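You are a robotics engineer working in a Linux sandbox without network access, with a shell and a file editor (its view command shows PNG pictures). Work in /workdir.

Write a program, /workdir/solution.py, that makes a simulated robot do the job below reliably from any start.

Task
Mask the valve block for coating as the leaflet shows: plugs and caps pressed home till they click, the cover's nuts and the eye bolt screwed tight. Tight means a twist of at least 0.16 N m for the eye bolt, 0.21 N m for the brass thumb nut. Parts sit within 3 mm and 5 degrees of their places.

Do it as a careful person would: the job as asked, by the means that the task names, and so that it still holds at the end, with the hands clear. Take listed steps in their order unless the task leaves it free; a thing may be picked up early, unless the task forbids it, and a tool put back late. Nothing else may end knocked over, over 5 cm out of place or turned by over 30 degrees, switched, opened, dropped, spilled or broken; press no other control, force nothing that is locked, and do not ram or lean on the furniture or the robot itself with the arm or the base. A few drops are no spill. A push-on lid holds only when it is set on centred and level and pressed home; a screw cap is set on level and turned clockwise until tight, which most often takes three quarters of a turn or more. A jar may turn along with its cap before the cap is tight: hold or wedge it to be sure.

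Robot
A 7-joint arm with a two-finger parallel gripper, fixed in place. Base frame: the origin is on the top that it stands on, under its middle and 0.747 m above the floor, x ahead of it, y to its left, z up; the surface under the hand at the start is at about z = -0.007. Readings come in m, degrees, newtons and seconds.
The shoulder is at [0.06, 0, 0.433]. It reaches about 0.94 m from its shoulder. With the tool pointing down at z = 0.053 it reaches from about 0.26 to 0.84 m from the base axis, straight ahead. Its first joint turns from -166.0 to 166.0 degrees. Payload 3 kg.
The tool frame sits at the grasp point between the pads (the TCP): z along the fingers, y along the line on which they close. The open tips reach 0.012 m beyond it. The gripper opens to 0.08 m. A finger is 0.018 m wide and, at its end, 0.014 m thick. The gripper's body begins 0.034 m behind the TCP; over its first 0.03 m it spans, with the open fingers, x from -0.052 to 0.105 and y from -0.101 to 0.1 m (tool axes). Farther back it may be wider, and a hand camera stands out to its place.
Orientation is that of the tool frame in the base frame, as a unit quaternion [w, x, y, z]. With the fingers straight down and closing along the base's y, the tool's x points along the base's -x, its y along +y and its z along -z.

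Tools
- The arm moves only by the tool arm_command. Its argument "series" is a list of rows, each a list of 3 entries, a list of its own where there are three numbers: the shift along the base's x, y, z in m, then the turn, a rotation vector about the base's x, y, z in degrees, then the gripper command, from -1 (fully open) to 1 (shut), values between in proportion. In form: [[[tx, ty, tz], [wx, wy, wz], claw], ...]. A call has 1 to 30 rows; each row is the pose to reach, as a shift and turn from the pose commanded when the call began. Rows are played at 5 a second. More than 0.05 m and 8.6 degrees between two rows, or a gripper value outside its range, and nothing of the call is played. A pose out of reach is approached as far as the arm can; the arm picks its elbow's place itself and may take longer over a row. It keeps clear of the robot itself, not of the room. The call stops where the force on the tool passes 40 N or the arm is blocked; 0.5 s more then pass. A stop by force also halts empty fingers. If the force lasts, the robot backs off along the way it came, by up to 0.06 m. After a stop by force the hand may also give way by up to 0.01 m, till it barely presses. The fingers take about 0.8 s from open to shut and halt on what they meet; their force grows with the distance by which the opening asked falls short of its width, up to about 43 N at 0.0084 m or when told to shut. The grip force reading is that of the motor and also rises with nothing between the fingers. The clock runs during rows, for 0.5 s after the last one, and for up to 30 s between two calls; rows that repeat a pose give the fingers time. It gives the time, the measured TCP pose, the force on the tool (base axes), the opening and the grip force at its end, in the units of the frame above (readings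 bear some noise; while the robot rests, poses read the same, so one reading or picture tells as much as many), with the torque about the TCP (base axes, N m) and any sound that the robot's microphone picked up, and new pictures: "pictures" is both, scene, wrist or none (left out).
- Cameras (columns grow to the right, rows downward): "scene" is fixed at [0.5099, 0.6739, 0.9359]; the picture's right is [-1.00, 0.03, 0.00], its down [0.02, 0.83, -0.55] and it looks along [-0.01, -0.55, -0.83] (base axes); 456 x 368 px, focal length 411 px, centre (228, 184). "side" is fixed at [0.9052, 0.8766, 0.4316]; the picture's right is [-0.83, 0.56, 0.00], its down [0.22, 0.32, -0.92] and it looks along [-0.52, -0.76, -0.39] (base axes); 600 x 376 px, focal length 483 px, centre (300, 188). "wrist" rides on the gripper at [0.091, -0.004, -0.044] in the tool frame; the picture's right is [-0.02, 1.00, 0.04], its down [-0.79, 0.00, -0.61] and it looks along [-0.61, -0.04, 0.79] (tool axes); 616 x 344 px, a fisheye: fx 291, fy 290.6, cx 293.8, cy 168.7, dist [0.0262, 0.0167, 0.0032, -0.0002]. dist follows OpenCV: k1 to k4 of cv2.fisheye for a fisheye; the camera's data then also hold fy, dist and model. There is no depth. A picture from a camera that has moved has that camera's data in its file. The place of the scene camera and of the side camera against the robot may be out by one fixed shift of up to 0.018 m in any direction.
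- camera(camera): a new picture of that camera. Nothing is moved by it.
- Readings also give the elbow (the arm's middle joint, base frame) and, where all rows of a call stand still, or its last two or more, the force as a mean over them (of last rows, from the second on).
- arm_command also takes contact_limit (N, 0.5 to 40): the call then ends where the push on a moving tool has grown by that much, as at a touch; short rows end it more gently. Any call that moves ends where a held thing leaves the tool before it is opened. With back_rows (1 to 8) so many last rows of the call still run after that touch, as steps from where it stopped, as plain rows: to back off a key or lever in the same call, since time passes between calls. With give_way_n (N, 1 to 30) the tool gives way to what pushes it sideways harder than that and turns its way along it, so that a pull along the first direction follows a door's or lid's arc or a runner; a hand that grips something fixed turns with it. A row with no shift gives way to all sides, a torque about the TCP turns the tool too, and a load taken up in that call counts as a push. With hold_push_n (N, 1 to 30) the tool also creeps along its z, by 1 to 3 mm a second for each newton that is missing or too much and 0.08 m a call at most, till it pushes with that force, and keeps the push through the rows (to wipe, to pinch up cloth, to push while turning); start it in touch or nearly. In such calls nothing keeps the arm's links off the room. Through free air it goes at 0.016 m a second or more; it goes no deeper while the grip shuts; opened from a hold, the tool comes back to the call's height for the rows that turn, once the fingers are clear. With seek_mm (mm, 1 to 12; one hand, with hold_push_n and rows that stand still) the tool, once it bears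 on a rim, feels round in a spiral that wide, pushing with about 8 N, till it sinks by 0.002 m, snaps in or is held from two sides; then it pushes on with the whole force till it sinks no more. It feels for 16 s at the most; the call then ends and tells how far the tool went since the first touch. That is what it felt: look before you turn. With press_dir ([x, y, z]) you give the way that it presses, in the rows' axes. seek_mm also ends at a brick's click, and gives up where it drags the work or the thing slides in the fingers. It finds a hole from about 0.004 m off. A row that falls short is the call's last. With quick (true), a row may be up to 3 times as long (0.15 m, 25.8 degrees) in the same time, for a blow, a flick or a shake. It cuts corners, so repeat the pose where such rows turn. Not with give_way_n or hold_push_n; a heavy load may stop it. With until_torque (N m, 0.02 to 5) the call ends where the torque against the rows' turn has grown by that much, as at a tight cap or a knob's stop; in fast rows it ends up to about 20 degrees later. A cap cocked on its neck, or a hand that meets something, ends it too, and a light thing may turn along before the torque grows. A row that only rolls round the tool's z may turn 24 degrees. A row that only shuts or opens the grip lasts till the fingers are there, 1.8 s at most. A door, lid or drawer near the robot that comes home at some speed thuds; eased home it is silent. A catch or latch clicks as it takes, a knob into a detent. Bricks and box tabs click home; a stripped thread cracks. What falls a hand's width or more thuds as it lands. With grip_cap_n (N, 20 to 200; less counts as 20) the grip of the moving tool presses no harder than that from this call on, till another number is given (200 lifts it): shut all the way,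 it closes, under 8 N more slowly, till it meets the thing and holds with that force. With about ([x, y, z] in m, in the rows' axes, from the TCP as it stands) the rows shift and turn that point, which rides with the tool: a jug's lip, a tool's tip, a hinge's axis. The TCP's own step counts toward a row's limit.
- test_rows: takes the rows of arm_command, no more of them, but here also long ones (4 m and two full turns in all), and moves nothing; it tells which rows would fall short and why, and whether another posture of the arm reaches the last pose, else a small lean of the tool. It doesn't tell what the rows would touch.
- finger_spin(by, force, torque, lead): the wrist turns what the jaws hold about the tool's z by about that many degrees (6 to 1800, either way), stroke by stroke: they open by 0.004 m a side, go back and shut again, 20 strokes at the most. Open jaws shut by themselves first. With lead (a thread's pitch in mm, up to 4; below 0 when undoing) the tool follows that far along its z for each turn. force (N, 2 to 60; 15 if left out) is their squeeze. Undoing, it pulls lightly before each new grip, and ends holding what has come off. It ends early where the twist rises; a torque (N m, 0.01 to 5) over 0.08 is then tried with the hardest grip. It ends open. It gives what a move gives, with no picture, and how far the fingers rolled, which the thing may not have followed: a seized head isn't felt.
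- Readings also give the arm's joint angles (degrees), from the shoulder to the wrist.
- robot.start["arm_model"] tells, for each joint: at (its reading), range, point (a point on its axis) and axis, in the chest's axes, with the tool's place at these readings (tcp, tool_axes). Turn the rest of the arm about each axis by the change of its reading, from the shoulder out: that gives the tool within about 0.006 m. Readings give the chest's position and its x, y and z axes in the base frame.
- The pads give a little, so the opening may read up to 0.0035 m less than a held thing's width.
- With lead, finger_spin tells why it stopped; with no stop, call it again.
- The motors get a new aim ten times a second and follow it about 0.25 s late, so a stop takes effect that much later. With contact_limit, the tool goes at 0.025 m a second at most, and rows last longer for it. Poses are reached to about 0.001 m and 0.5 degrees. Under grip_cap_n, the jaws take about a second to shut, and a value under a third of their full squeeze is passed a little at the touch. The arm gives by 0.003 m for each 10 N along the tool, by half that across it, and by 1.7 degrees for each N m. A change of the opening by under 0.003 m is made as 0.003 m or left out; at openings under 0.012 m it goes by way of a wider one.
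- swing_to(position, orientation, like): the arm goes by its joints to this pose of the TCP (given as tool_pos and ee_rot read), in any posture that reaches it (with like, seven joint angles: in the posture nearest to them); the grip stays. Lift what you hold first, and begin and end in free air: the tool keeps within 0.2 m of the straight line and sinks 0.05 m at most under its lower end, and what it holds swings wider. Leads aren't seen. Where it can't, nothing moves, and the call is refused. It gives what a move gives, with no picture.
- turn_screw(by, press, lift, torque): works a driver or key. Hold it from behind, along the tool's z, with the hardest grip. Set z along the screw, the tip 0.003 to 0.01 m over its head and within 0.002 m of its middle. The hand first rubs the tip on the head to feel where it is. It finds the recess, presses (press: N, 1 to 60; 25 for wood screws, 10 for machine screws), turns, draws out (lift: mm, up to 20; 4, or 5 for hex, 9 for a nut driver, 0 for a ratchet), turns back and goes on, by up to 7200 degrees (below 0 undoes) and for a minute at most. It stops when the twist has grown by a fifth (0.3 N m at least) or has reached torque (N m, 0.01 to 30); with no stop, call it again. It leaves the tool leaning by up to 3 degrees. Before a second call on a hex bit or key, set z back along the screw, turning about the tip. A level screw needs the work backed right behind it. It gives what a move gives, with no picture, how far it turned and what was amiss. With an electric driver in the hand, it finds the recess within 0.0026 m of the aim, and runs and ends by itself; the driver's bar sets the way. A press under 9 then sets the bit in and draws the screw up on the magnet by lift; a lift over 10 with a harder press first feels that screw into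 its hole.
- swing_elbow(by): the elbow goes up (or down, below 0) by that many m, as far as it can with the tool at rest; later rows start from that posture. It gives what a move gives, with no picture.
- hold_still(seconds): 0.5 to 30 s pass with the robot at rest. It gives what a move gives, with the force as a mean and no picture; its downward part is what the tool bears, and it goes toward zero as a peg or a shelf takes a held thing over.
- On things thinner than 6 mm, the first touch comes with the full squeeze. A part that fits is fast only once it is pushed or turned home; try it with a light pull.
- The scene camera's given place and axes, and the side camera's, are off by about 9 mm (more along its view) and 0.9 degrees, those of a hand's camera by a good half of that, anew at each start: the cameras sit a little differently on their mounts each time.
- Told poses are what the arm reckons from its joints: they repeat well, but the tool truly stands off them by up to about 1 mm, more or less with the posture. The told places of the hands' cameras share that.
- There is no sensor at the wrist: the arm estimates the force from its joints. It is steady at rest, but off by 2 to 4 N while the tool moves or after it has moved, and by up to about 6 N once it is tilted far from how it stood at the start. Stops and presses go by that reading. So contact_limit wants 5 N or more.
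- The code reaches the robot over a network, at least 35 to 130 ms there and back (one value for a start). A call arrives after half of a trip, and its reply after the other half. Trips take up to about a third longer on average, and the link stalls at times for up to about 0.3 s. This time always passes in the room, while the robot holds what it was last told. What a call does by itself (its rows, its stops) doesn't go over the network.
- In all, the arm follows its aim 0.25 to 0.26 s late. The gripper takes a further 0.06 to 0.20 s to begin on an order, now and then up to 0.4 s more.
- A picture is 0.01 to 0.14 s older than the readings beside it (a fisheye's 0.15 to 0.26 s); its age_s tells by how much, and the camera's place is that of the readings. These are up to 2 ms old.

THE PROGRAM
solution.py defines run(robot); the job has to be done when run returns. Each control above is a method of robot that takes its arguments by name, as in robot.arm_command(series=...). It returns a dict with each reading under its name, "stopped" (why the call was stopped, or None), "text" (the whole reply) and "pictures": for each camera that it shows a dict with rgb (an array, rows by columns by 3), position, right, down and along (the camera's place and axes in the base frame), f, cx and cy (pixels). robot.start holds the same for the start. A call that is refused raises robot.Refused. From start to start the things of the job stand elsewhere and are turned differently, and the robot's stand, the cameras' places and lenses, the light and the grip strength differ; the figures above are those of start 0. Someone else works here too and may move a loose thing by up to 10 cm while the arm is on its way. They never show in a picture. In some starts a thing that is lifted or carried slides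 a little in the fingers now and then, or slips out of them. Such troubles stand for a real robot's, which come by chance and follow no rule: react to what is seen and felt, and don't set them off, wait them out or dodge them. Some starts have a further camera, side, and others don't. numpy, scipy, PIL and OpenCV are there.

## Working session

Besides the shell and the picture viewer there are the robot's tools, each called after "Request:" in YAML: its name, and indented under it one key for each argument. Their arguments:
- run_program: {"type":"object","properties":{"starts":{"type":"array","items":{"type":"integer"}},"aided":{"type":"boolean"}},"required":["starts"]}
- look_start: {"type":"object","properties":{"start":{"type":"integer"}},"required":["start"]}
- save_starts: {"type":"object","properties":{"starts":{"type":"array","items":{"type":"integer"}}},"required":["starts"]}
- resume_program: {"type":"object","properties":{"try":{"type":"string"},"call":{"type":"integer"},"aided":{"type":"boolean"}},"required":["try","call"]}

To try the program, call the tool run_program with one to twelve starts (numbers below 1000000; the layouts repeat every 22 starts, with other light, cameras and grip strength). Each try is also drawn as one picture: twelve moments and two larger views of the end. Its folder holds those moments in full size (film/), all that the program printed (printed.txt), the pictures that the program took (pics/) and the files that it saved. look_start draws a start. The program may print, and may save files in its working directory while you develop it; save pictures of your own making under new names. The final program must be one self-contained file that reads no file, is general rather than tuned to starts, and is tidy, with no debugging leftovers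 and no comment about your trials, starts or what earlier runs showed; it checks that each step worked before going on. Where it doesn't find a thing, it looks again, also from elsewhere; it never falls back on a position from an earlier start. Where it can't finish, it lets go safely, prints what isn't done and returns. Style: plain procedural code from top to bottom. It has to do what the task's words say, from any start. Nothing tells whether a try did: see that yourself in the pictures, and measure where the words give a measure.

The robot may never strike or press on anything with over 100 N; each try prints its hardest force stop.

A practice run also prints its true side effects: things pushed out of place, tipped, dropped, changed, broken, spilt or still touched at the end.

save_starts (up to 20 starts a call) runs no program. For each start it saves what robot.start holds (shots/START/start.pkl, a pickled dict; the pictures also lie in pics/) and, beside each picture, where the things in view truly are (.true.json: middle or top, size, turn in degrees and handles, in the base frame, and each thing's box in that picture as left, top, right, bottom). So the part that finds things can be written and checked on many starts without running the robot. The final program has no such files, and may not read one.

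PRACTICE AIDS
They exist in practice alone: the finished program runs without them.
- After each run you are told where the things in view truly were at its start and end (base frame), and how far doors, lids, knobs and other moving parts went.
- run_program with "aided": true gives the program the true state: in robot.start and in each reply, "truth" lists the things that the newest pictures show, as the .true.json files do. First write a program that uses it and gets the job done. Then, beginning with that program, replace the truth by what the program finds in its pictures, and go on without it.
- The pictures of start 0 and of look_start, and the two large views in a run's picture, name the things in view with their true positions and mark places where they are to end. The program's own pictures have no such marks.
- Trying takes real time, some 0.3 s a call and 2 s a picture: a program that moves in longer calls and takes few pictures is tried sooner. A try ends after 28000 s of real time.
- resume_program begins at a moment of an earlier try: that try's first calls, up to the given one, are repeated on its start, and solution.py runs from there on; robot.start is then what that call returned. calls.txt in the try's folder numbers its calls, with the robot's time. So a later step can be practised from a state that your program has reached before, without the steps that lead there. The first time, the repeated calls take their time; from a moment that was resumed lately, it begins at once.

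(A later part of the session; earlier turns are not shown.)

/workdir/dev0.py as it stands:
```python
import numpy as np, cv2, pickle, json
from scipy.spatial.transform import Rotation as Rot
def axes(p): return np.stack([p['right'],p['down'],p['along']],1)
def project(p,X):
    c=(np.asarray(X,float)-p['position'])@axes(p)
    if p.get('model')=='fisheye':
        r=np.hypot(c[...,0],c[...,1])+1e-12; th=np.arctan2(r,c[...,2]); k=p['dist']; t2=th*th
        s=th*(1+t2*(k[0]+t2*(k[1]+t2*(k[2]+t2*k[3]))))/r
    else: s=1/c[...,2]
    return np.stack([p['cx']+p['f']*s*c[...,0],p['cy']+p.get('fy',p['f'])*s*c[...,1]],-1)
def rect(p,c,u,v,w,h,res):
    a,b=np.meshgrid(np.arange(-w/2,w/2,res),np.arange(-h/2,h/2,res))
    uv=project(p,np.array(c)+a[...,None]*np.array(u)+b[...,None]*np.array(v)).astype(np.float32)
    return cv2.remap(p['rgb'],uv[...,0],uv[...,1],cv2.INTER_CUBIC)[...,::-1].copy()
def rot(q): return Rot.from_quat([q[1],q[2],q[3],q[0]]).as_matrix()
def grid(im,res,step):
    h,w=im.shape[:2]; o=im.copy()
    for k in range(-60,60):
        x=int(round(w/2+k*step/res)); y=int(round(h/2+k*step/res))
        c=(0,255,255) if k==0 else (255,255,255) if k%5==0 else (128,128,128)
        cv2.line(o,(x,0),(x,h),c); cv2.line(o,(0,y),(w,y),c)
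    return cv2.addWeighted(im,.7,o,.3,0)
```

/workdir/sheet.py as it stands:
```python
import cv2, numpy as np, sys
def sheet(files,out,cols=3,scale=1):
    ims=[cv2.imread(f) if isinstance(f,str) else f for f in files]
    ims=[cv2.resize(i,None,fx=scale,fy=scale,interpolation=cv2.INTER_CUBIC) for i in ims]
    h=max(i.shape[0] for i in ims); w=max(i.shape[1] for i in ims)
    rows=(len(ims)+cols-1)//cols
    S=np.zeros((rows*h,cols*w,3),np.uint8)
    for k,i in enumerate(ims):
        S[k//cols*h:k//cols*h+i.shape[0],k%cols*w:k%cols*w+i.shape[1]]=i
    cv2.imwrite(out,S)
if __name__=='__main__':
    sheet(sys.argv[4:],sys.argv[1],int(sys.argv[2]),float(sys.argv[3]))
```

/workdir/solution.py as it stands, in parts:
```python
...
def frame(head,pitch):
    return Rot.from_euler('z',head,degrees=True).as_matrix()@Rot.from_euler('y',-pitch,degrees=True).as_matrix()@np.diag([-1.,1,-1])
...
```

View /workdir/v/a.png

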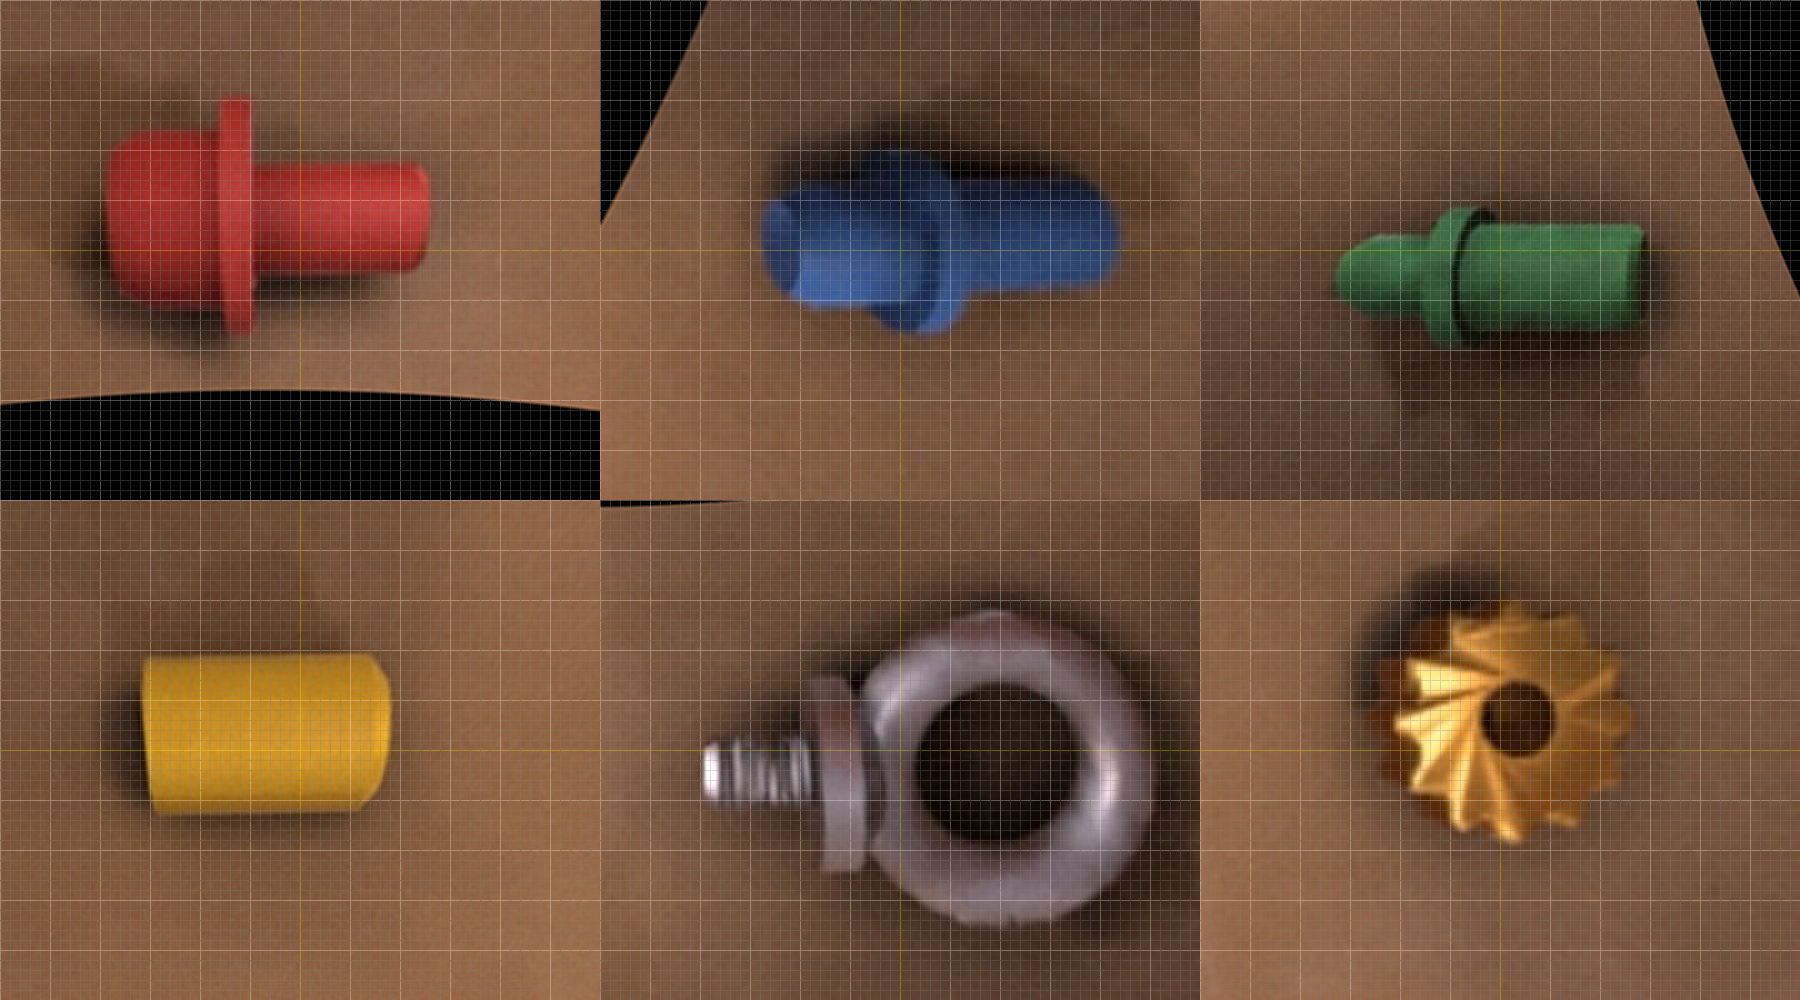

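View /workdir/v/b.png

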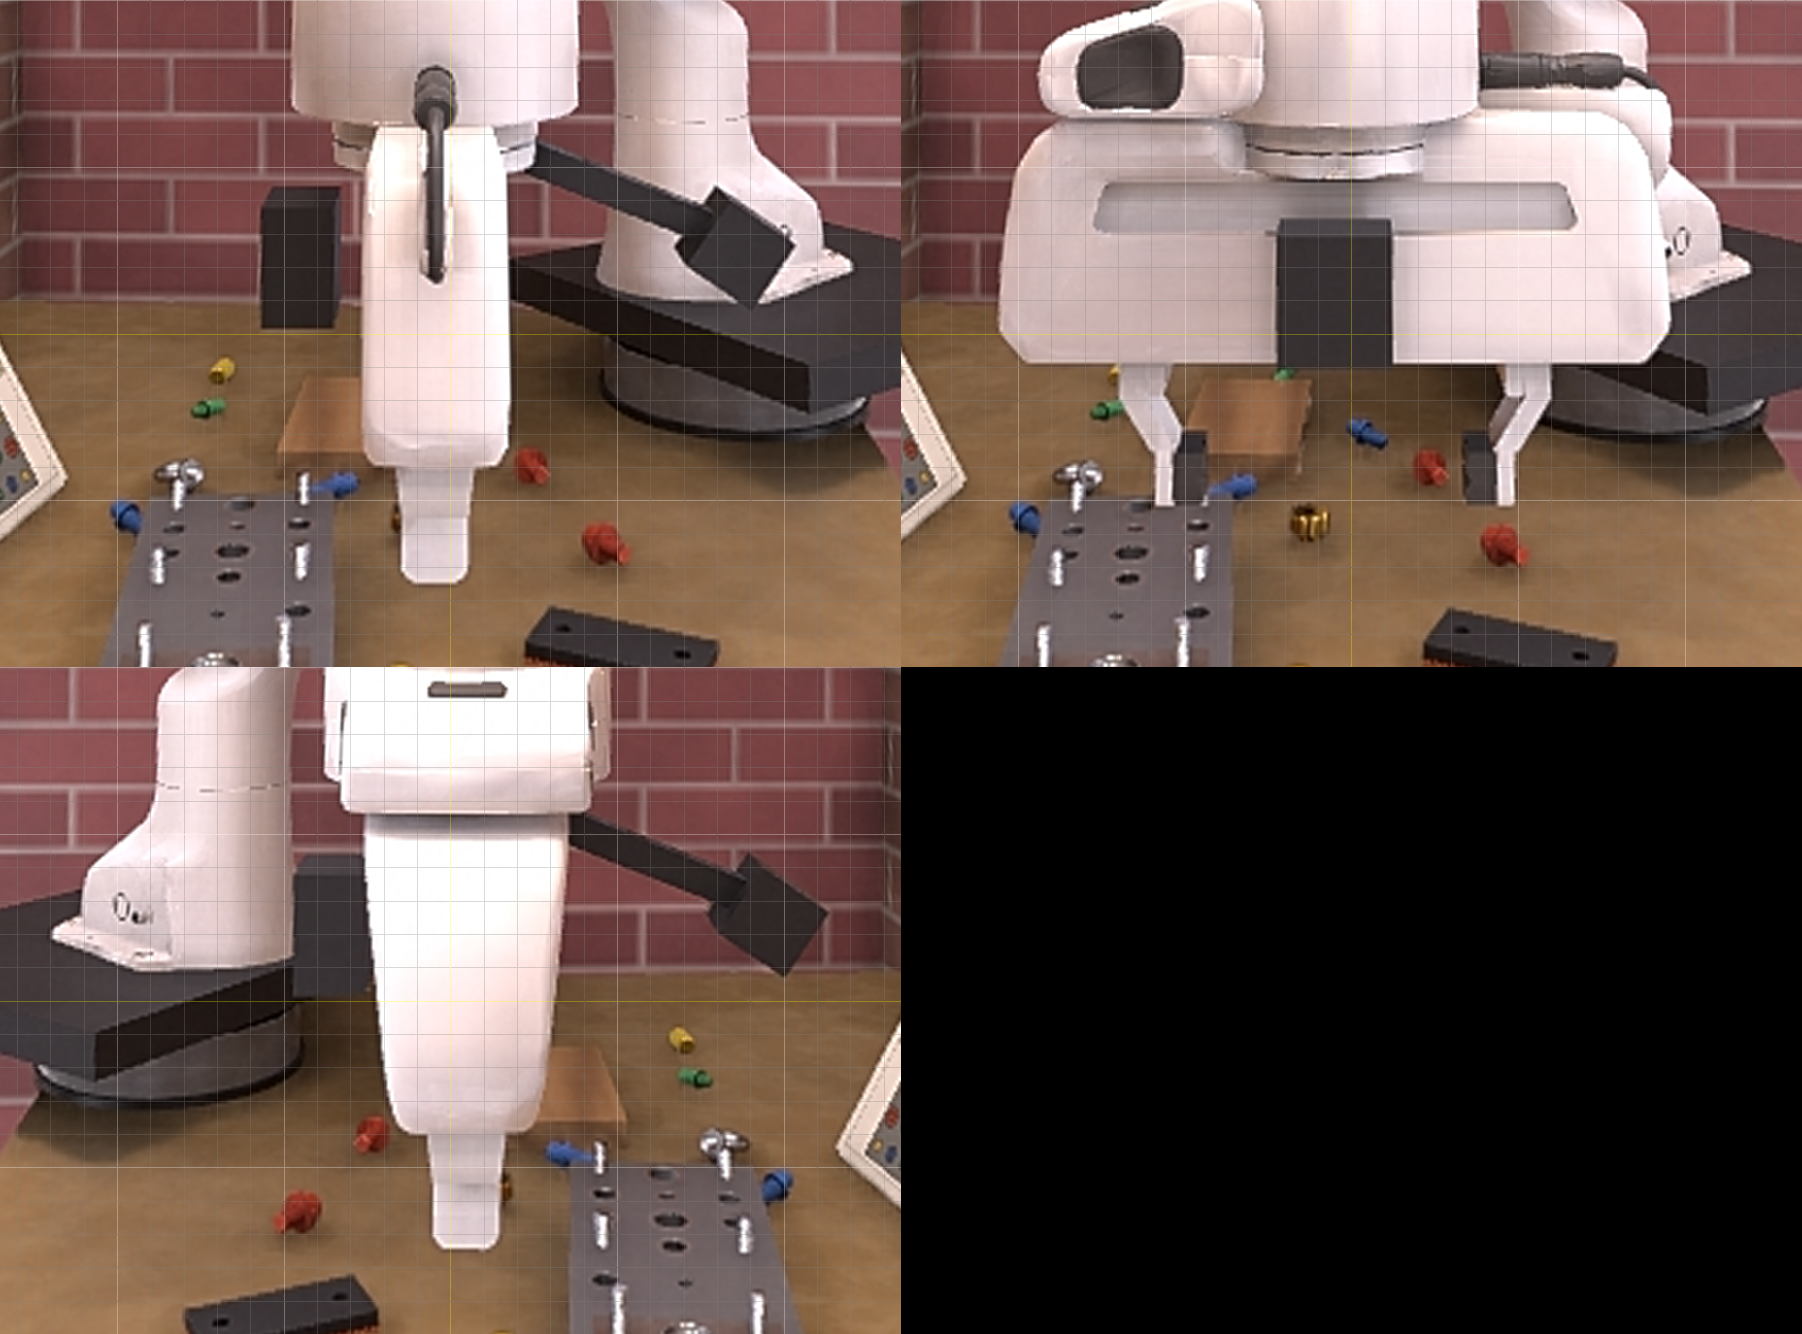

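```bash
cd /workdir; cat > t1.py <<'E'
from dev0 import *
from sheet import sheet
ims=[]
def line(im,p,P,c,S):
    uv=(project(p,P)*S+(S-1)/2).round().astype(np.int32); cv2.polylines(im,[uv],False,c,1)
for s,c in [(3,'scene'),(4,'scene'),(10,'scene'),(15,'scene'),(0,'side'),(5,'side')]:
    p=pickle.load(open(f'shots/{s}/start.pkl','rb'))['pictures'][c]; S=3
    im=cv2.resize(p['rgb'][...,::-1],None,fx=S,fy=S,interpolation=cv2.INTER_CUBIC)
    im=(255*(im/255.)**.6).astype(np.uint8)
    x0,x1,y=-.15,.17,.15
    for z in(.07,.1): line(im,p,[[x0,-y,z],[x1,-y,z],[x1,y,z],[x0,y,z],[x0,-y,z]],(0,255,0),S)
    a=np.linspace(0,6.3,40)
    line(im,p,np.c_[.11*np.cos(a),.11*np.sin(a),0*a],(0,255,255),S)
    line(im,p,[[-.125,.125,.1],[-.125,.125,.5]],(255,0,255),S)
    u,v=(project(p,[0,0,.1])*S).astype(int); u=np.clip(u,320,im.shape[1]-320); v=np.clip(v,280,im.shape[0]-280)
    ims.append(im[v-280:v+280,u-320:u+320])
sheet(ims,'v/a.png',3)
E
python3 t1.py
```

```text
(no output)
```

View /workdir/v/a.png

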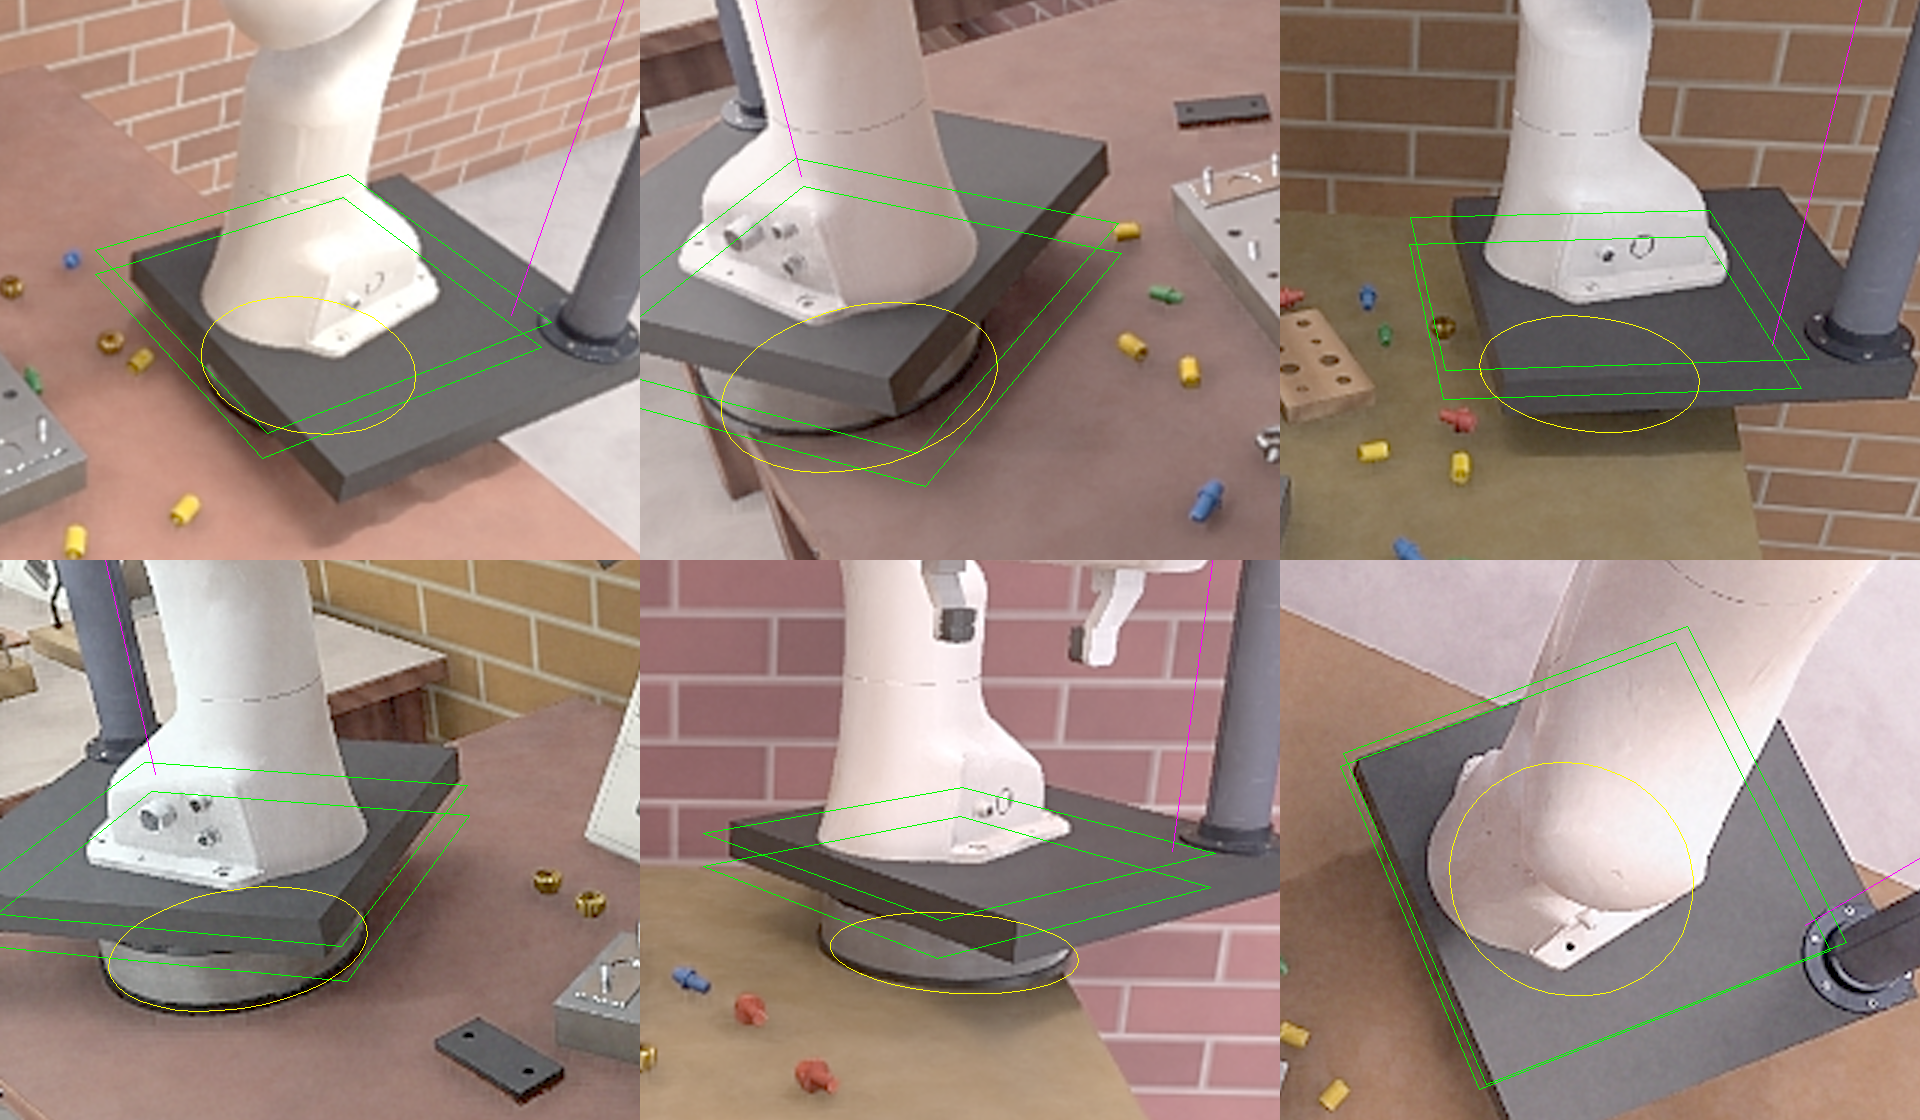

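```bash
cd /workdir; sed -i 's/x0,x1,y=-.15,.17,.15/x0,x1,y,w=-.22,.145,.235,.125/; s/\[\[x0,-y,z\],\[x1,-y,z\],\[x1,y,z\],\[x0,y,z\],\[x0,-y,z\]\]/[[x0,-w,z],[x1,-w,z],[x1,y,z],[x0,y,z],[x0,-w,z]]/; s/-.125,.125/-.17,.185/g' t1.py; python3 t1.py; python3 sheet.py v/a.png 1 .7 v/a.png
```

```text
(no output)
```

View /workdir/v/a.png

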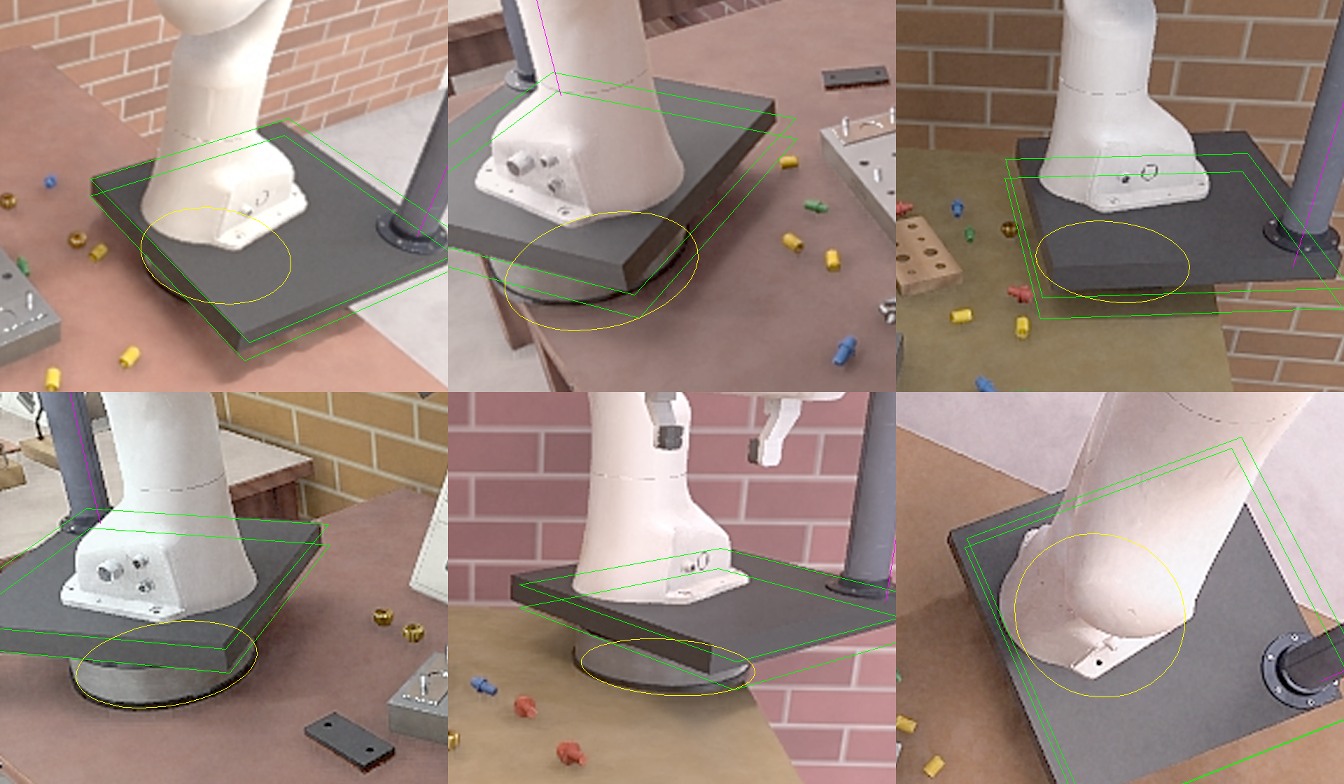

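```bash
cd /workdir; python3 - <<'E'
from dev0 import *
np.set_printoptions(precision=4,suppress=True,linewidth=200)
def fk(m,q):
    T=np.eye(4); out=[]
    for a,p,d in zip(m['axis'],m['point'],np.array(q)-m['at']):
        out.append(np.r_[T[:3,:3]@a,T[:3,:3]@p+T[:3,3]])
        R=Rot.from_rotvec(np.array(a)*d,degrees=True).as_matrix(); A=np.eye(4);A[:3,:3]=R;A[:3,3]=p-R@p;T=T@A
    B=np.eye(4);B[:3,:3]=np.array(m['tool_axes']).T;B[:3,3]=m['tcp']
    return T@B,np.array(out)
for s in(0,5):
    d=pickle.load(open(f'shots/{s}/start.pkl','rb'))
    T,o=fk(d['arm_model'],np.zeros(7)); print(T);print(o)
d=pickle.load(open(f'shots/0/start.pkl','rb'))
for r,p in pickle.load(open('runs/004_start0/log.pkl','rb')):
    T,_=fk(d['arm_model'],r['joint angles']); R=rot(r['ee_rot'])
    print(T[:3,3]+r['chest position']-r['tool_pos'], R.T@(p['position']-r['tool_pos']), R.T@p['along'])
E
```

```text
[[ 1.     -0.0002  0.0001 -0.0279]
 [ 0.0002  1.     -0.      0.    ]
 [-0.0001  0.      1.      0.907 ]
 [ 0.      0.      0.      1.    ]]
[[ 0.      0.      1.      0.06    0.      0.    ]
 [-0.0001  1.      0.      0.06    0.      0.    ]
 [ 0.     -0.      1.      0.06    0.      0.3161]
 [-0.0001  1.     -0.      0.1426  0.      0.316 ]
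 [ 0.      0.      1.      0.0601  0.      0.7   ]
 [-0.0002  1.     -0.      0.0601  0.      0.7   ]
 [ 0.0001 -0.      1.     -0.0278 -0.      0.807 ]]
[[ 1.     -0.0001  0.0002 -0.028 ]
 [ 0.0001  1.      0.0001 -0.    ]
 [-0.0002 -0.0001  1.      0.907 ]
 [ 0.      0.      0.      1.    ]]
[[ 0.      0.      1.      0.06    0.      0.    ]
 [-0.0001  1.      0.      0.06    0.      0.    ]
 [ 0.0001 -0.      1.      0.06   -0.      0.316 ]
 [-0.      1.     -0.      0.1425  0.      0.316 ]
 [ 0.0002  0.0001  1.      0.0601 -0.      0.6999]
 [-0.      1.     -0.0001  0.0601 -0.      0.6999]
 [ 0.0002  0.0001  1.     -0.0279 -0.      0.807 ]]
[-0.0002 -0.0002 -0.0007] [ 0.0898 -0.0032 -0.0433] [-0.6101 -0.0435  0.791 ]
[ 0.0009 -0.0003  0.0003] [ 0.0901 -0.0031 -0.0437] [-0.6099 -0.0429  0.7912]
[0.0006 0.0006 0.    ] [ 0.09   -0.0032 -0.0436] [-0.6109 -0.0412  0.7907]
[ 0.0007 -0.      0.0001] [ 0.0904 -0.0032 -0.0433] [-0.6085 -0.0408  0.7925]
[0.0013 0.0004 0.0002] [ 0.0901 -0.0033 -0.0437] [-0.6097 -0.0422  0.7915]
[ 0.0002  0.0004 -0.0004] [ 0.0902 -0.0032 -0.0434] [-0.6097 -0.0415  0.7915]
[-0.0002  0.0005 -0.0005] [ 0.0901 -0.0032 -0.0437] [-0.6096 -0.0437  0.7916]
[ 0.0003  0.0001 -0.0003] [ 0.09   -0.0032 -0.0436] [-0.6108 -0.0407  0.7907]
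[-0.0005 -0.0003  0.0001] [ 0.0901 -0.0033 -0.0437] [-0.6116 -0.0414  0.7901]
[ 0.0005  0.0008 -0.0003] [ 0.0904 -0.0031 -0.0438] [-0.608  -0.0427  0.7927]
[ 0.     -0.0001 -0.0003] [ 0.0901 -0.0034 -0.0434] [-0.6101 -0.042   0.7913]
[-0.0004 -0.0002 -0.0003] [ 0.0903 -0.0032 -0.0433] [-0.6102 -0.0423  0.7911]
[-0.0001  0.0003 -0.0004] [ 0.0902 -0.0031 -0.0434] [-0.6093 -0.0422  0.7919]
[ 0.0002 -0.0004 -0.001 ] [-0.0041  0.4325 -0.1827] [ 0.0078 -0.9207  0.3901]
[ 0.0003 -0.0006 -0.001 ] [-0.4319 -0.0026 -0.1826] [0.9202 0.0034 0.3914]
[-0.0002  0.0001 -0.001 ] [ 0.0067 -0.4326 -0.1815] [-0.0116  0.9211  0.389 ]
```

```bash
cd /workdir; cat > src/a_head.py <<'E'
"""Mask the valve block: plugs, stud caps, flange cover, thumb nuts and eye bolt.

Lengths are in metres and angles in degrees. A pose is a 4 x 4 matrix in the base frame.
All that is known of the robot and the bench is kept in one record, `job`.
"""
from types import SimpleNamespace as Record

import cv2
import numpy as np
from scipy import ndimage
from scipy.optimize import least_squares, minimize
from scipy.spatial.transform import Rotation

UP = np.array([0.0, 0.0, 1.0])


class Trouble(Exception):
    """A step did not work out; the text tells what was seen or felt."""


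# ---------------------------------------------------------------- geometry

def unit(v):
    v = np.asarray(v, float)
    return v / (np.linalg.norm(v, axis=-1, keepdims=True) + 1e-12)


def length(v):
    return np.linalg.norm(v, axis=-1)


def angle_between(a, b):
    return np.degrees(np.arccos(np.clip(np.sum(unit(a) * unit(b), -1), -1, 1)))


def bearing(v):
    return np.degrees(np.arctan2(v[1], v[0]))


def wrapped(angle, period=360):
    return (angle + period / 2) % period - period / 2


def turn(axis, angle):
    """Rotation matrices about the axis 'x', 'y' or 'z'; the angle may be an array."""
    i = 'xyz'.index(axis)
    j, k = (i + 1) % 3, (i + 2) % 3
    c, s = np.cos(np.radians(angle)), np.sin(np.radians(angle))
    R = np.zeros(np.shape(angle) + (3, 3))
    R[..., i, i], R[..., j, j], R[..., k, k], R[..., k, j], R[..., j, k] = 1, c, c, s, -s
    return R


def turn_by(vector):
    return Rotation.from_rotvec(vector, degrees=True).as_matrix()


def turn_vector(R):
    return Rotation.from_matrix(R).as_rotvec(degrees=True)


def turn_onto(a, b):
    """The shortest rotation that takes direction a to direction b."""
    return turn_by(unit(np.cross(a, b)) * angle_between(a, b))


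def pose(R=np.eye(3), at=(0, 0, 0)):
    T = np.zeros(np.broadcast_shapes(np.shape(R)[:-2], np.shape(at)[:-1]) + (4, 4))
    T[..., :3, :3], T[..., :3, 3], T[..., 3, 3] = R, at, 1
    return T


def shifted(T, by):
    return pose(T[..., :3, :3], T[..., :3, 3] + by)


def inverse(T):
    return np.linalg.inv(T)


def to_base(T, points):
    return np.asarray(points) @ T[:3, :3].T + T[:3, 3]


def to_local(T, points):
    return (np.asarray(points) - T[:3, 3]) @ T[:3, :3]


def box(T, low, high):
    """A box between two corners that are given in the frame T."""
    low, high = np.array(low, float), np.array(high, float)
    return Record(T=pose(T[:3, :3], to_base(T, (low + high) / 2)), half=np.abs(high - low) / 2)


def box_distance(solid, points):
    d = np.abs(to_local(solid.T, points)) - solid.half
    return length(np.maximum(d, 0)) + np.minimum(d.max(-1), 0)


def box_skin(solid, step):
    """Points on the faces of a box, at most `step` apart."""
    ticks = [np.linspace(-1, 1, int(np.ceil(2 * h / step)) + 1) for h in solid.half]
    grid = np.stack(np.meshgrid(*ticks), -1).reshape(-1, 3)
    return to_base(solid.T, grid[np.abs(grid).max(1) == 1] * solid.half)


def tool_turn(heading, pitch=0.0, lean=0.0):
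    """Tool axes. The hand camera faces `heading`; a positive pitch swings the fingers that way."""
    return turn('z', heading) @ turn('x', lean) @ turn('y', 180.0 - np.asarray(pitch))


E
cat > src/c_arm.py <<'E'
# ---------------------------------------------------------------- the arm's shape and postures

SHOULDER = np.array([0.06, 0, 0.433])
UPPER_ARM = np.array([0.0825, 0, 0.316])
FOREARM = np.array([-0.0825, 0, 0.384])
WRIST_TO_TCP = np.array([-0.088, 0, 0.207])
FULL_OPENING = 0.08
TIP = 0.012

STAND = [box(pose(), (-0.22, -0.135, 0.065), (0.148, 0.23, 0.103)),
         box(pose(), (-0.1, -0.1, -0.02), (0.11, 0.1, 0.07)),
         box(pose(), (-0.08, -0.08, 0.1), (0.135, 0.08, 0.25)),
         box(pose(), (-0.2, 0.14, 0.1), (-0.12, 0.22, 1.3))]
COLUMN = box(pose(), (-0.01, -0.07, 0.2), (0.13, 0.07, 0.5))
HAND = [box(pose(), (-0.018, -0.101, -0.05), (0.018, 0.101, -0.034)),
        box(pose(), (-0.022, -0.104, -0.075), (0.022, 0.101, -0.045)),
        box(pose(), (-0.03, -0.104, -0.105), (0.03, 0.101, -0.075)),
        box(pose(), (-0.036, -0.095, -0.145), (0.036, 0.085, -0.105)),
        box(pose(), (-0.052, -0.016, -0.08), (-0.028, 0.016, -0.045)),
        box(pose(turn('y', -35), (0.088, 0, -0.066)), (-0.013, -0.018, -0.013), (0.013, 0.018, 0.013)),
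        box(pose(turn('y', -25), (0.055, 0, -0.082)), (-0.03, -0.01, -0.006), (0.03, 0.01, 0.006))]
FINGER = [box(pose(), (-0.009, 0, -0.008), (0.009, 0.014, TIP)),
          box(pose(), (-0.0095, 0.008, -0.014), (0.0095, 0.02, -0.008)),
          box(pose(), (-0.0105, 0.011, -0.034), (0.0105, 0.026, -0.016))]
HAND_SKIN = np.vstack([box_skin(solid, 0.009) for solid in HAND])
FINGER_SKIN = np.vstack([box_skin(solid, 0.005) for solid in FINGER])


def hand_skin(opening):
    finger = FINGER_SKIN + [0, opening / 2, 0]
    return np.vstack([HAND_SKIN, finger, finger * [1, -1, 1]])


def arm_chain(q):
    """The tool's pose at joint angles q, and balls (middles, radii) that enclose the links."""
    R3 = turn('z', q[0]) @ turn('y', q[1]) @ turn('z', q[2])
    R4 = R3 @ turn('y', q[3])
    R5 = R4 @ turn('z', q[4])
    R6 = R5 @ turn('y', q[5])
    elbow = SHOULDER + R3 @ UPPER_ARM
    wrist = elbow + R4 @ FOREARM
    on_forearm = np.array([[0, 0, -0.3, 0.068], [0, 0, -0.23, 0.066], [0, 0.05, -0.16, 0.055],
                           [0, 0.075, -0.09, 0.045], [0, 0.075, -0.01, 0.062], [0, 0.01, 0, 0.066]])
    on_wrist = np.array([[-0.045, 0, 0, 0.062], [-0.088, 0, -0.03, 0.06], [-0.088, 0, 0.01, 0.056],
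                         [-0.088, 0, 0.05, 0.052], [-0.088, 0, 0.085, 0.05]])
    middles = np.vstack([elbow, wrist + on_forearm[:, :3] @ R5.T, wrist + on_wrist[:, :3] @ R6.T])
    radii = np.r_[0.115, on_forearm[:, 3], on_wrist[:, 3]]
    return pose(R6 @ turn('z', q[6]), wrist + R6 @ WRIST_TO_TCP), middles, radii


def postures(job, poses):
    """Joint angles that reach the poses, with the last joint tried in steps: (pose's index, angles)."""
    steps = np.arange(job.limits[6, 0] + 5, job.limits[6, 1] - 4, 3.0)
    index, q7 = np.repeat(np.arange(len(poses)), len(steps)), np.tile(steps, len(poses))
    R6 = poses[index, :3, :3] @ turn('z', -q7)
    back = np.einsum('nji,nj->ni', R6, SHOULDER - poses[index, :3, 3]) + WRIST_TO_TCP
    a, b = length(UPPER_ARM), length(FOREARM)
    cosine = (length(back) ** 2 - a * a - b * b) / (2 * a * b)
    q4 = angle_between(UPPER_ARM, FOREARM) + np.degrees(np.arccos(np.clip(cosine, -1, 1)))
    span = -(turn('y', -q4) @ UPPER_ARM + FOREARM)
    sine = -back[:, 1] / span[:, 0]
    twice = np.repeat(np.flatnonzero((cosine < 0.985) & (np.abs(sine) < 1)), 2)
    index, q7, q4, R6, back, span = (v[twice] for v in (index, q7, q4, R6, back, span))
    q5 = np.degrees(np.arcsin(sine[twice]))
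    q5[1::2] = wrapped(180 - q5[1::2])
    q6 = wrapped(np.degrees(np.arctan2(np.cos(np.radians(q5)) * span[:, 0], span[:, 2])
                            - np.arctan2(back[:, 0], back[:, 2])))
    R3 = R6 @ turn('y', -q6) @ turn('z', -q5) @ turn('y', -q4)
    q1 = np.degrees(np.arctan2(R3[:, 1, 2], R3[:, 0, 2]))
    q2 = np.degrees(np.arccos(np.clip(R3[:, 2, 2], -1, 1)))
    q3 = np.degrees(np.arctan2(R3[:, 2, 1], -R3[:, 2, 0]))
    q = np.vstack([np.c_[q1, q2, q3, q4, q5, q6, q7],
                   np.c_[wrapped(q1 + 180), -q2, wrapped(q3 + 180), q4, q5, q6, q7]])
    good = (joint_room(job, q).min(1) > 4) & (np.abs(q[:, 2]) < 100)
    return np.tile(index, 2)[good], q[good]


def joint_room(job, q):
    return np.minimum(q - job.limits[:, 0], job.limits[:, 1] - q)


def strain(job, q):
    """How awkward postures are: near their limits, twisted, stretched, or far from the present one."""
    cramped = (np.maximum(1 - joint_room(job, q) / 22, 0) ** 2).sum(-1)
    twisted = (q[..., 2] / 70) ** 2 + 0.5 * (q[..., 4] / 120) ** 2
    stretched = np.maximum(1 - (q[..., 3] - 35) / 25, 0) ** 2
    far = np.abs(q - job.q) @ [1, 1, 1, 1, 0.6, 0.6, 0.5] / 400
    return 1.5 * cramped + twisted + stretched + far


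def nearest_posture(job, T, q):
    """The posture for a pose that the arm reaches smoothly from q, or None."""
    _, found = postures(job, T[None])
    if len(found) == 0:
        return None
    best = found[np.argmin(length(found - q))]
    return best if np.abs(best - q).max() < 35 else None


def raised(job, q, by):
    """A posture close to q with the TCP shifted by a vector; the tool may turn a little."""
    goal = arm_chain(q)[0][:3, 3] + by
    for _ in range(4):
        T = arm_chain(q)[0]
        moved = [arm_chain(q + step)[0] for step in np.eye(7)]
        J = np.array([np.r_[M[:3, 3] - T[:3, 3], 0.001 * turn_vector(M[:3, :3] @ T[:3, :3].T)]
                      for M in moved]).T
        q = q + J.T @ np.linalg.solve(J @ J.T + 3e-7 * np.eye(6), np.r_[goal - T[:3, 3], 0, 0, 0])
        q = np.clip(q, job.limits[:, 0] + 5, job.limits[:, 1] - 5)
        q[3] = max(q[3], 40)
    return q


E
cat > build.sh <<'E'
#!/bin/bash
# usage: build.sh files...   -> solution.py
cd /workdir; cat "$@" > solution.py
E
chmod +x build.sh
cat > m1.py <<'E'
import pickle
def run(robot):
    s=robot.start
    job=Record(limits=np.array(s['arm_model']['range']),q=np.array(s['joint angles']))
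    p=s['pictures']['scene']; aim=p['position']+p['along']*(-p['position'][2]/p['along'][2])
    az=bearing(aim)
    w=s['pictures']['wrist']; q=s['ee_rot']
    mount=inverse(pose(Rotation.from_quat(q,scalar_first=True).as_matrix(),s['tool_pos']))@pose(np.stack([w['right'],w['down'],w['along']],1),w['position'])
    log=[]
    for da,r,hd,pitch in [(35,.45,0,-35),(0,.45,0,-35),(-35,.45,0,-35),(-30,.55,0,-5),(0,.55,0,-5),(30,.55,0,-5),(55,.50,0,-20)]:
        T=pose(tool_turn(az+da+hd,pitch),turn('z',az+da)@[r,0,.38])
        i,Q=postures(job,T[None]); q=Q[np.argmin(strain(job,Q))]
        try: r=robot.swing_to(position=T[:3,3].tolist(),orientation=Rotation.from_matrix(T[:3,:3]).as_quat(scalar_first=True).tolist(),like=q.tolist())
        except robot.Refused as e:
            print(e); continue
        job.q=np.array(r['joint angles']); print(q.round(),(job.q-q).round(1),r['time_s'])
        r=robot.hold_still(seconds=.5)
        log.append((r,robot.camera(camera='wrist')['pictures']['wrist']))
    pickle.dump((s,log),open('log.pkl','wb'))
E
./build.sh src/a_head.py src/c_arm.py m1.py
python3 - <<'E'
from solution import *
import pickle,time
s=pickle.load(open('shots/0/start.pkl','rb'))
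job=Record(limits=np.array(s['arm_model']['range']),q=np.array(s['joint angles']))
T=arm_chain(job.q)[0]; print(T.round(4), tool_turn(0).round(2), tool_turn(0,20).round(2), len(HAND_SKIN),len(FINGER_SKIN))
t=time.time();i,Q=postures(job,np.array([T]*500)); print(time.time()-t,len(Q)/500,max(np.abs(arm_chain(q)[0]-T).max() for q in Q[i==0]))
t=time.time();print(arm_chain(raised(job,job.q,UP*.2))[0].round(3),time.time()-t)
E
```

```text
[[-1.000e+00  3.600e-03 -5.000e-04  3.275e-01]
 [ 3.600e-03  1.000e+00  3.000e-04  3.575e-01]
 [ 5.000e-04  3.000e-04 -1.000e+00  3.308e-01]
 [ 0.000e+00  0.000e+00  0.000e+00  1.000e+00]] [[-1.  0.  0.]
 [ 0.  1.  0.]
 [-0.  0. -1.]] [[-0.94  0.    0.34]
 [ 0.    1.    0.  ]
 [-0.34  0.   -0.94]] 2150 232
0.09513282775878906 35.0 5.261013846791229e-12
[[-0.995 -0.003  0.096  0.327]
 [ 0.01   0.992  0.127  0.358]
 [-0.096  0.127 -0.987  0.531]
 [ 0.     0.     0.     1.   ]] 0.003465890884399414
```

Request:
run_program:
  starts: [1,2]

```text
start 1: the program ran to its end; ended at 25 s after 21 calls; force stops 0; side effects: none; picture: runs/005_start1/film.png
truly, at the start (base frame, m): flange cover middle [0.098, 0.496, 0.006], turned 69.0 degrees; red masking plug middle [0.751, 0.274, 0.012], turned -57.0 degrees; red masking plug middle [0.482, 0.153, 0.012], turned 90.0 degrees; blue masking plug middle [0.787, 0.069, 0.008], turned 148.0 degrees; blue masking plug middle [0.604, 0.096, 0.009], turned 27.0 degrees; blue masking plug middle [0.547, 0.061, 0.008], turned -37.0 degrees; green masking plug middle [0.749, 0.067, 0.007], turned -20.0 degrees; green masking plug middle [0.528, 0.13, 0.007], turned -70.0 degrees; yellow stud cap middle [0.32, 0.029, 0.007], turned -126.0 degrees; yellow stud cap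 middle [0.724, 0.107, 0.007], turned 46.0 degrees; yellow stud cap middle [0.471, 0.058, 0.007], turned 127.0 degrees; yellow stud cap middle [0.065, 0.264, 0.007], turned -101.0 degrees; brass thumb nut middle [0.296, 0.185, 0.008], turned 160.0 degrees; brass thumb nut middle [-0.007, 0.277, 0.008], turned -9.0 degrees; eye bolt middle [0.693, 0.321, 0.007], turned -177.0 degrees; plug holder middle [0.649, 0.221, 0.01], turned -20.0 degrees
truly, at the end (base frame, m): flange cover middle [0.098, 0.496, 0.006], turned 69.0 degrees; red masking plug middle [0.751, 0.274, 0.012], turned -57.0 degrees; red masking plug middle [0.482, 0.153, 0.012], turned 90.0 degrees; blue masking plug middle [0.787, 0.069, 0.008], turned 148.0 degrees; blue masking plug middle [0.604, 0.096, 0.009], turned 27.0 degrees; blue masking plug middle [0.547, 0.061, 0.008], turned -37.0 degrees; green masking plug middle [0.749, 0.067, 0.007], turned -20.0 degrees; green masking plug middle [0.528, 0.13, 0.007], turned -70.0 degrees; yellow stud cap middle [0.32, 0.029, 0.007], turned -126.0 degrees; yellow stud cap middle [0.724, 0.107, 0.007], turned 46.0 degrees; yellow stud cap middle [0.471, 0.058, 0.007], turned 127.0 degrees; yellow stud cap middle [0.065, 0.264, 0.007], turned -101.0 degrees; brass thumb nut middle [0.296, 0.185, 0.008], turned 160.0 degrees; brass thumb nut middle [-0.007, 0.277, 0.008], turned -9.0 degrees; eye bolt middle [0.693, 0.321, 0.007], turned -177.0 degrees
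[ 47.   5.  23. 119.   2.  91.   6.] [ 1.5 -0.1 -1.5  0.   0.  -0.1  0. ] 2.5
[ 98.  -1. -67. 125.   1.  90.   3.] [-54.4   0.6  54.3  -0.2   0.3   0.1  -0.5] 7.0
[ 24.  -2. -31. 126.  -1.  90.   0.] [-1.5  0.1  1.5 -0.1  0.1  0.  -0.1] 10.3
[  2.  -4.  -4. 130.  -0.  59.   0.] [ 1.7  0.1 -1.7 -0.1  0.1  0.1  0. ] 13.8
[ 31.  -2.  -0. 128.   0.  59.   3.] [-12.1  -0.1  11.9   0.    0.3   0.   -0.3] 17.4
[ 26.   2.  38. 124.  -1.  60.   6.] [ 9.4 -0.1 -9.3 -0.   0.1  0.2  0. ] 20.1
[ 80.   6.   9. 116.   1.  78.   6.] [-1.8 -0.   1.8  0.  -0.3  0.   0.1] 24.1

start 2: the program ran to its end; ended at 21 s after 21 calls; force stops 0; side effects: none; picture: runs/005_start2/film.png
truly, at the start (base frame, m): flange cover middle [0.287, -0.007, -0.002], turned -30.0 degrees; red masking plug middle [0.498, -0.478, 0.004], turned 132.0 degrees; red masking plug middle [0.53, -0.553, 0.004], turned 13.0 degrees; blue masking plug middle [0.641, -0.575, 0.0], turned 6.0 degrees; blue masking plug middle [0.695, -0.403, 0.0], turned 25.0 degrees; blue masking plug middle [0.619, -0.388, 0.0], turned 139.0 degrees; green masking plug middle [0.4, -0.329, -0.001], turned -42.0 degrees; green masking plug middle [0.542, -0.618, -0.001], turned 135.0 degrees; yellow stud cap middle [0.266, -0.196, -0.001], turned -102.0 degrees; yellow stud cap middle [0.289, -0.341, -0.001], turned 68.0 degrees; yellow stud cap middle [0.138, -0.178, -0.001], turned 80.0 degrees; yellow stud cap middle [0.595, -0.573, -0.001], turned -80.0 degrees; brass thumb nut middle [0.296, -0.232, 0.0], turned 151.0 degrees; brass thumb nut middle [0.657, -0.508, 0.0], turned -144.0 degrees; eye bolt middle [0.317, -0.42, -0.001], turned -30.0 degrees; valve block middle [0.448, -0.197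, 0.026], turned -37.0 degrees
truly, at the end (base frame, m): flange cover middle [0.287, -0.007, -0.002], turned -30.0 degrees; red masking plug middle [0.498, -0.478, 0.004], turned 132.0 degrees; red masking plug middle [0.53, -0.553, 0.004], turned 13.0 degrees; blue masking plug middle [0.641, -0.575, 0.0], turned 6.0 degrees; blue masking plug middle [0.695, -0.403, 0.0], turned 25.0 degrees; blue masking plug middle [0.619, -0.388, 0.0], turned 139.0 degrees; green masking plug middle [0.4, -0.329, -0.001], turned -42.0 degrees; green masking plug middle [0.542, -0.618, -0.001], turned 135.0 degrees; yellow stud cap middle [0.266, -0.196, -0.001], turned -102.0 degrees; yellow stud cap middle [0.289, -0.341, -0.001], turned 68.0 degrees; yellow stud cap middle [0.138, -0.178, -0.001], turned 80.0 degrees; yellow stud cap middle [0.595, -0.573, -0.001], turned -80.0 degrees; brass thumb nut middle [0.296, -0.232, 0.0], turned 151.0 degrees; brass thumb nut middle [0.657, -0.508, 0.0], turned -144.0 degrees; eye bolt middle [0.317, -0.42, -0.001], turned -30.0 degrees; leaflet middle [0.694, -0.078, 0.134], turned -47.0 degrees
[  3.  -2.  -4. 126.  -0.  90.   0.] [-17.3  -0.1  17.3   0.    0.3  -0.2  -0.1] 2.2
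[-65.   1.  25. 124.  -2.  91.  -3.] [ 32.   -0.2 -32.2   0.1   0.3  -0.2  -0.3] 5.5
[-62.   6. -15. 117.  -2.  92.  -6.] [ 0.5 -0.  -0.7  0.1  0.2 -0.1 -0.1] 8.3
[-58.   3. -14. 122.   0.  60.  -6.] [-0.4  0.1  0.4 -0.2 -0.   0.3  0. ] 10.9
[-15.  -2. -25. 127.  -1.  59.  -3.] [-2.8 -0.1  2.8  0.2 -0.2 -0.3  0.2] 14.1
[  5.  -4. -11. 130.  -1.  59.   0.] [-6.3  0.1  6.4 -0.   0.3  0.  -0.1] 16.5
[ 50.  -3. -28. 127.  -0.  76.   3.] [-6.  -0.   6.2  0.1  0.1 -0.2 -0.1] 19.6
```

```bash
cd /workdir; python3 sheet.py v/a.png 3 1 $(ls runs/005_start1/pics/*wrist.png|tail -7|head -6) $(ls runs/005_start2/pics/*wrist.png|tail -7|head -6); sed -i "s/; print(q.round().*//" m1.py; ./build.sh src/a_head.py src/c_arm.py m1.py
```

```text
(no output)
```

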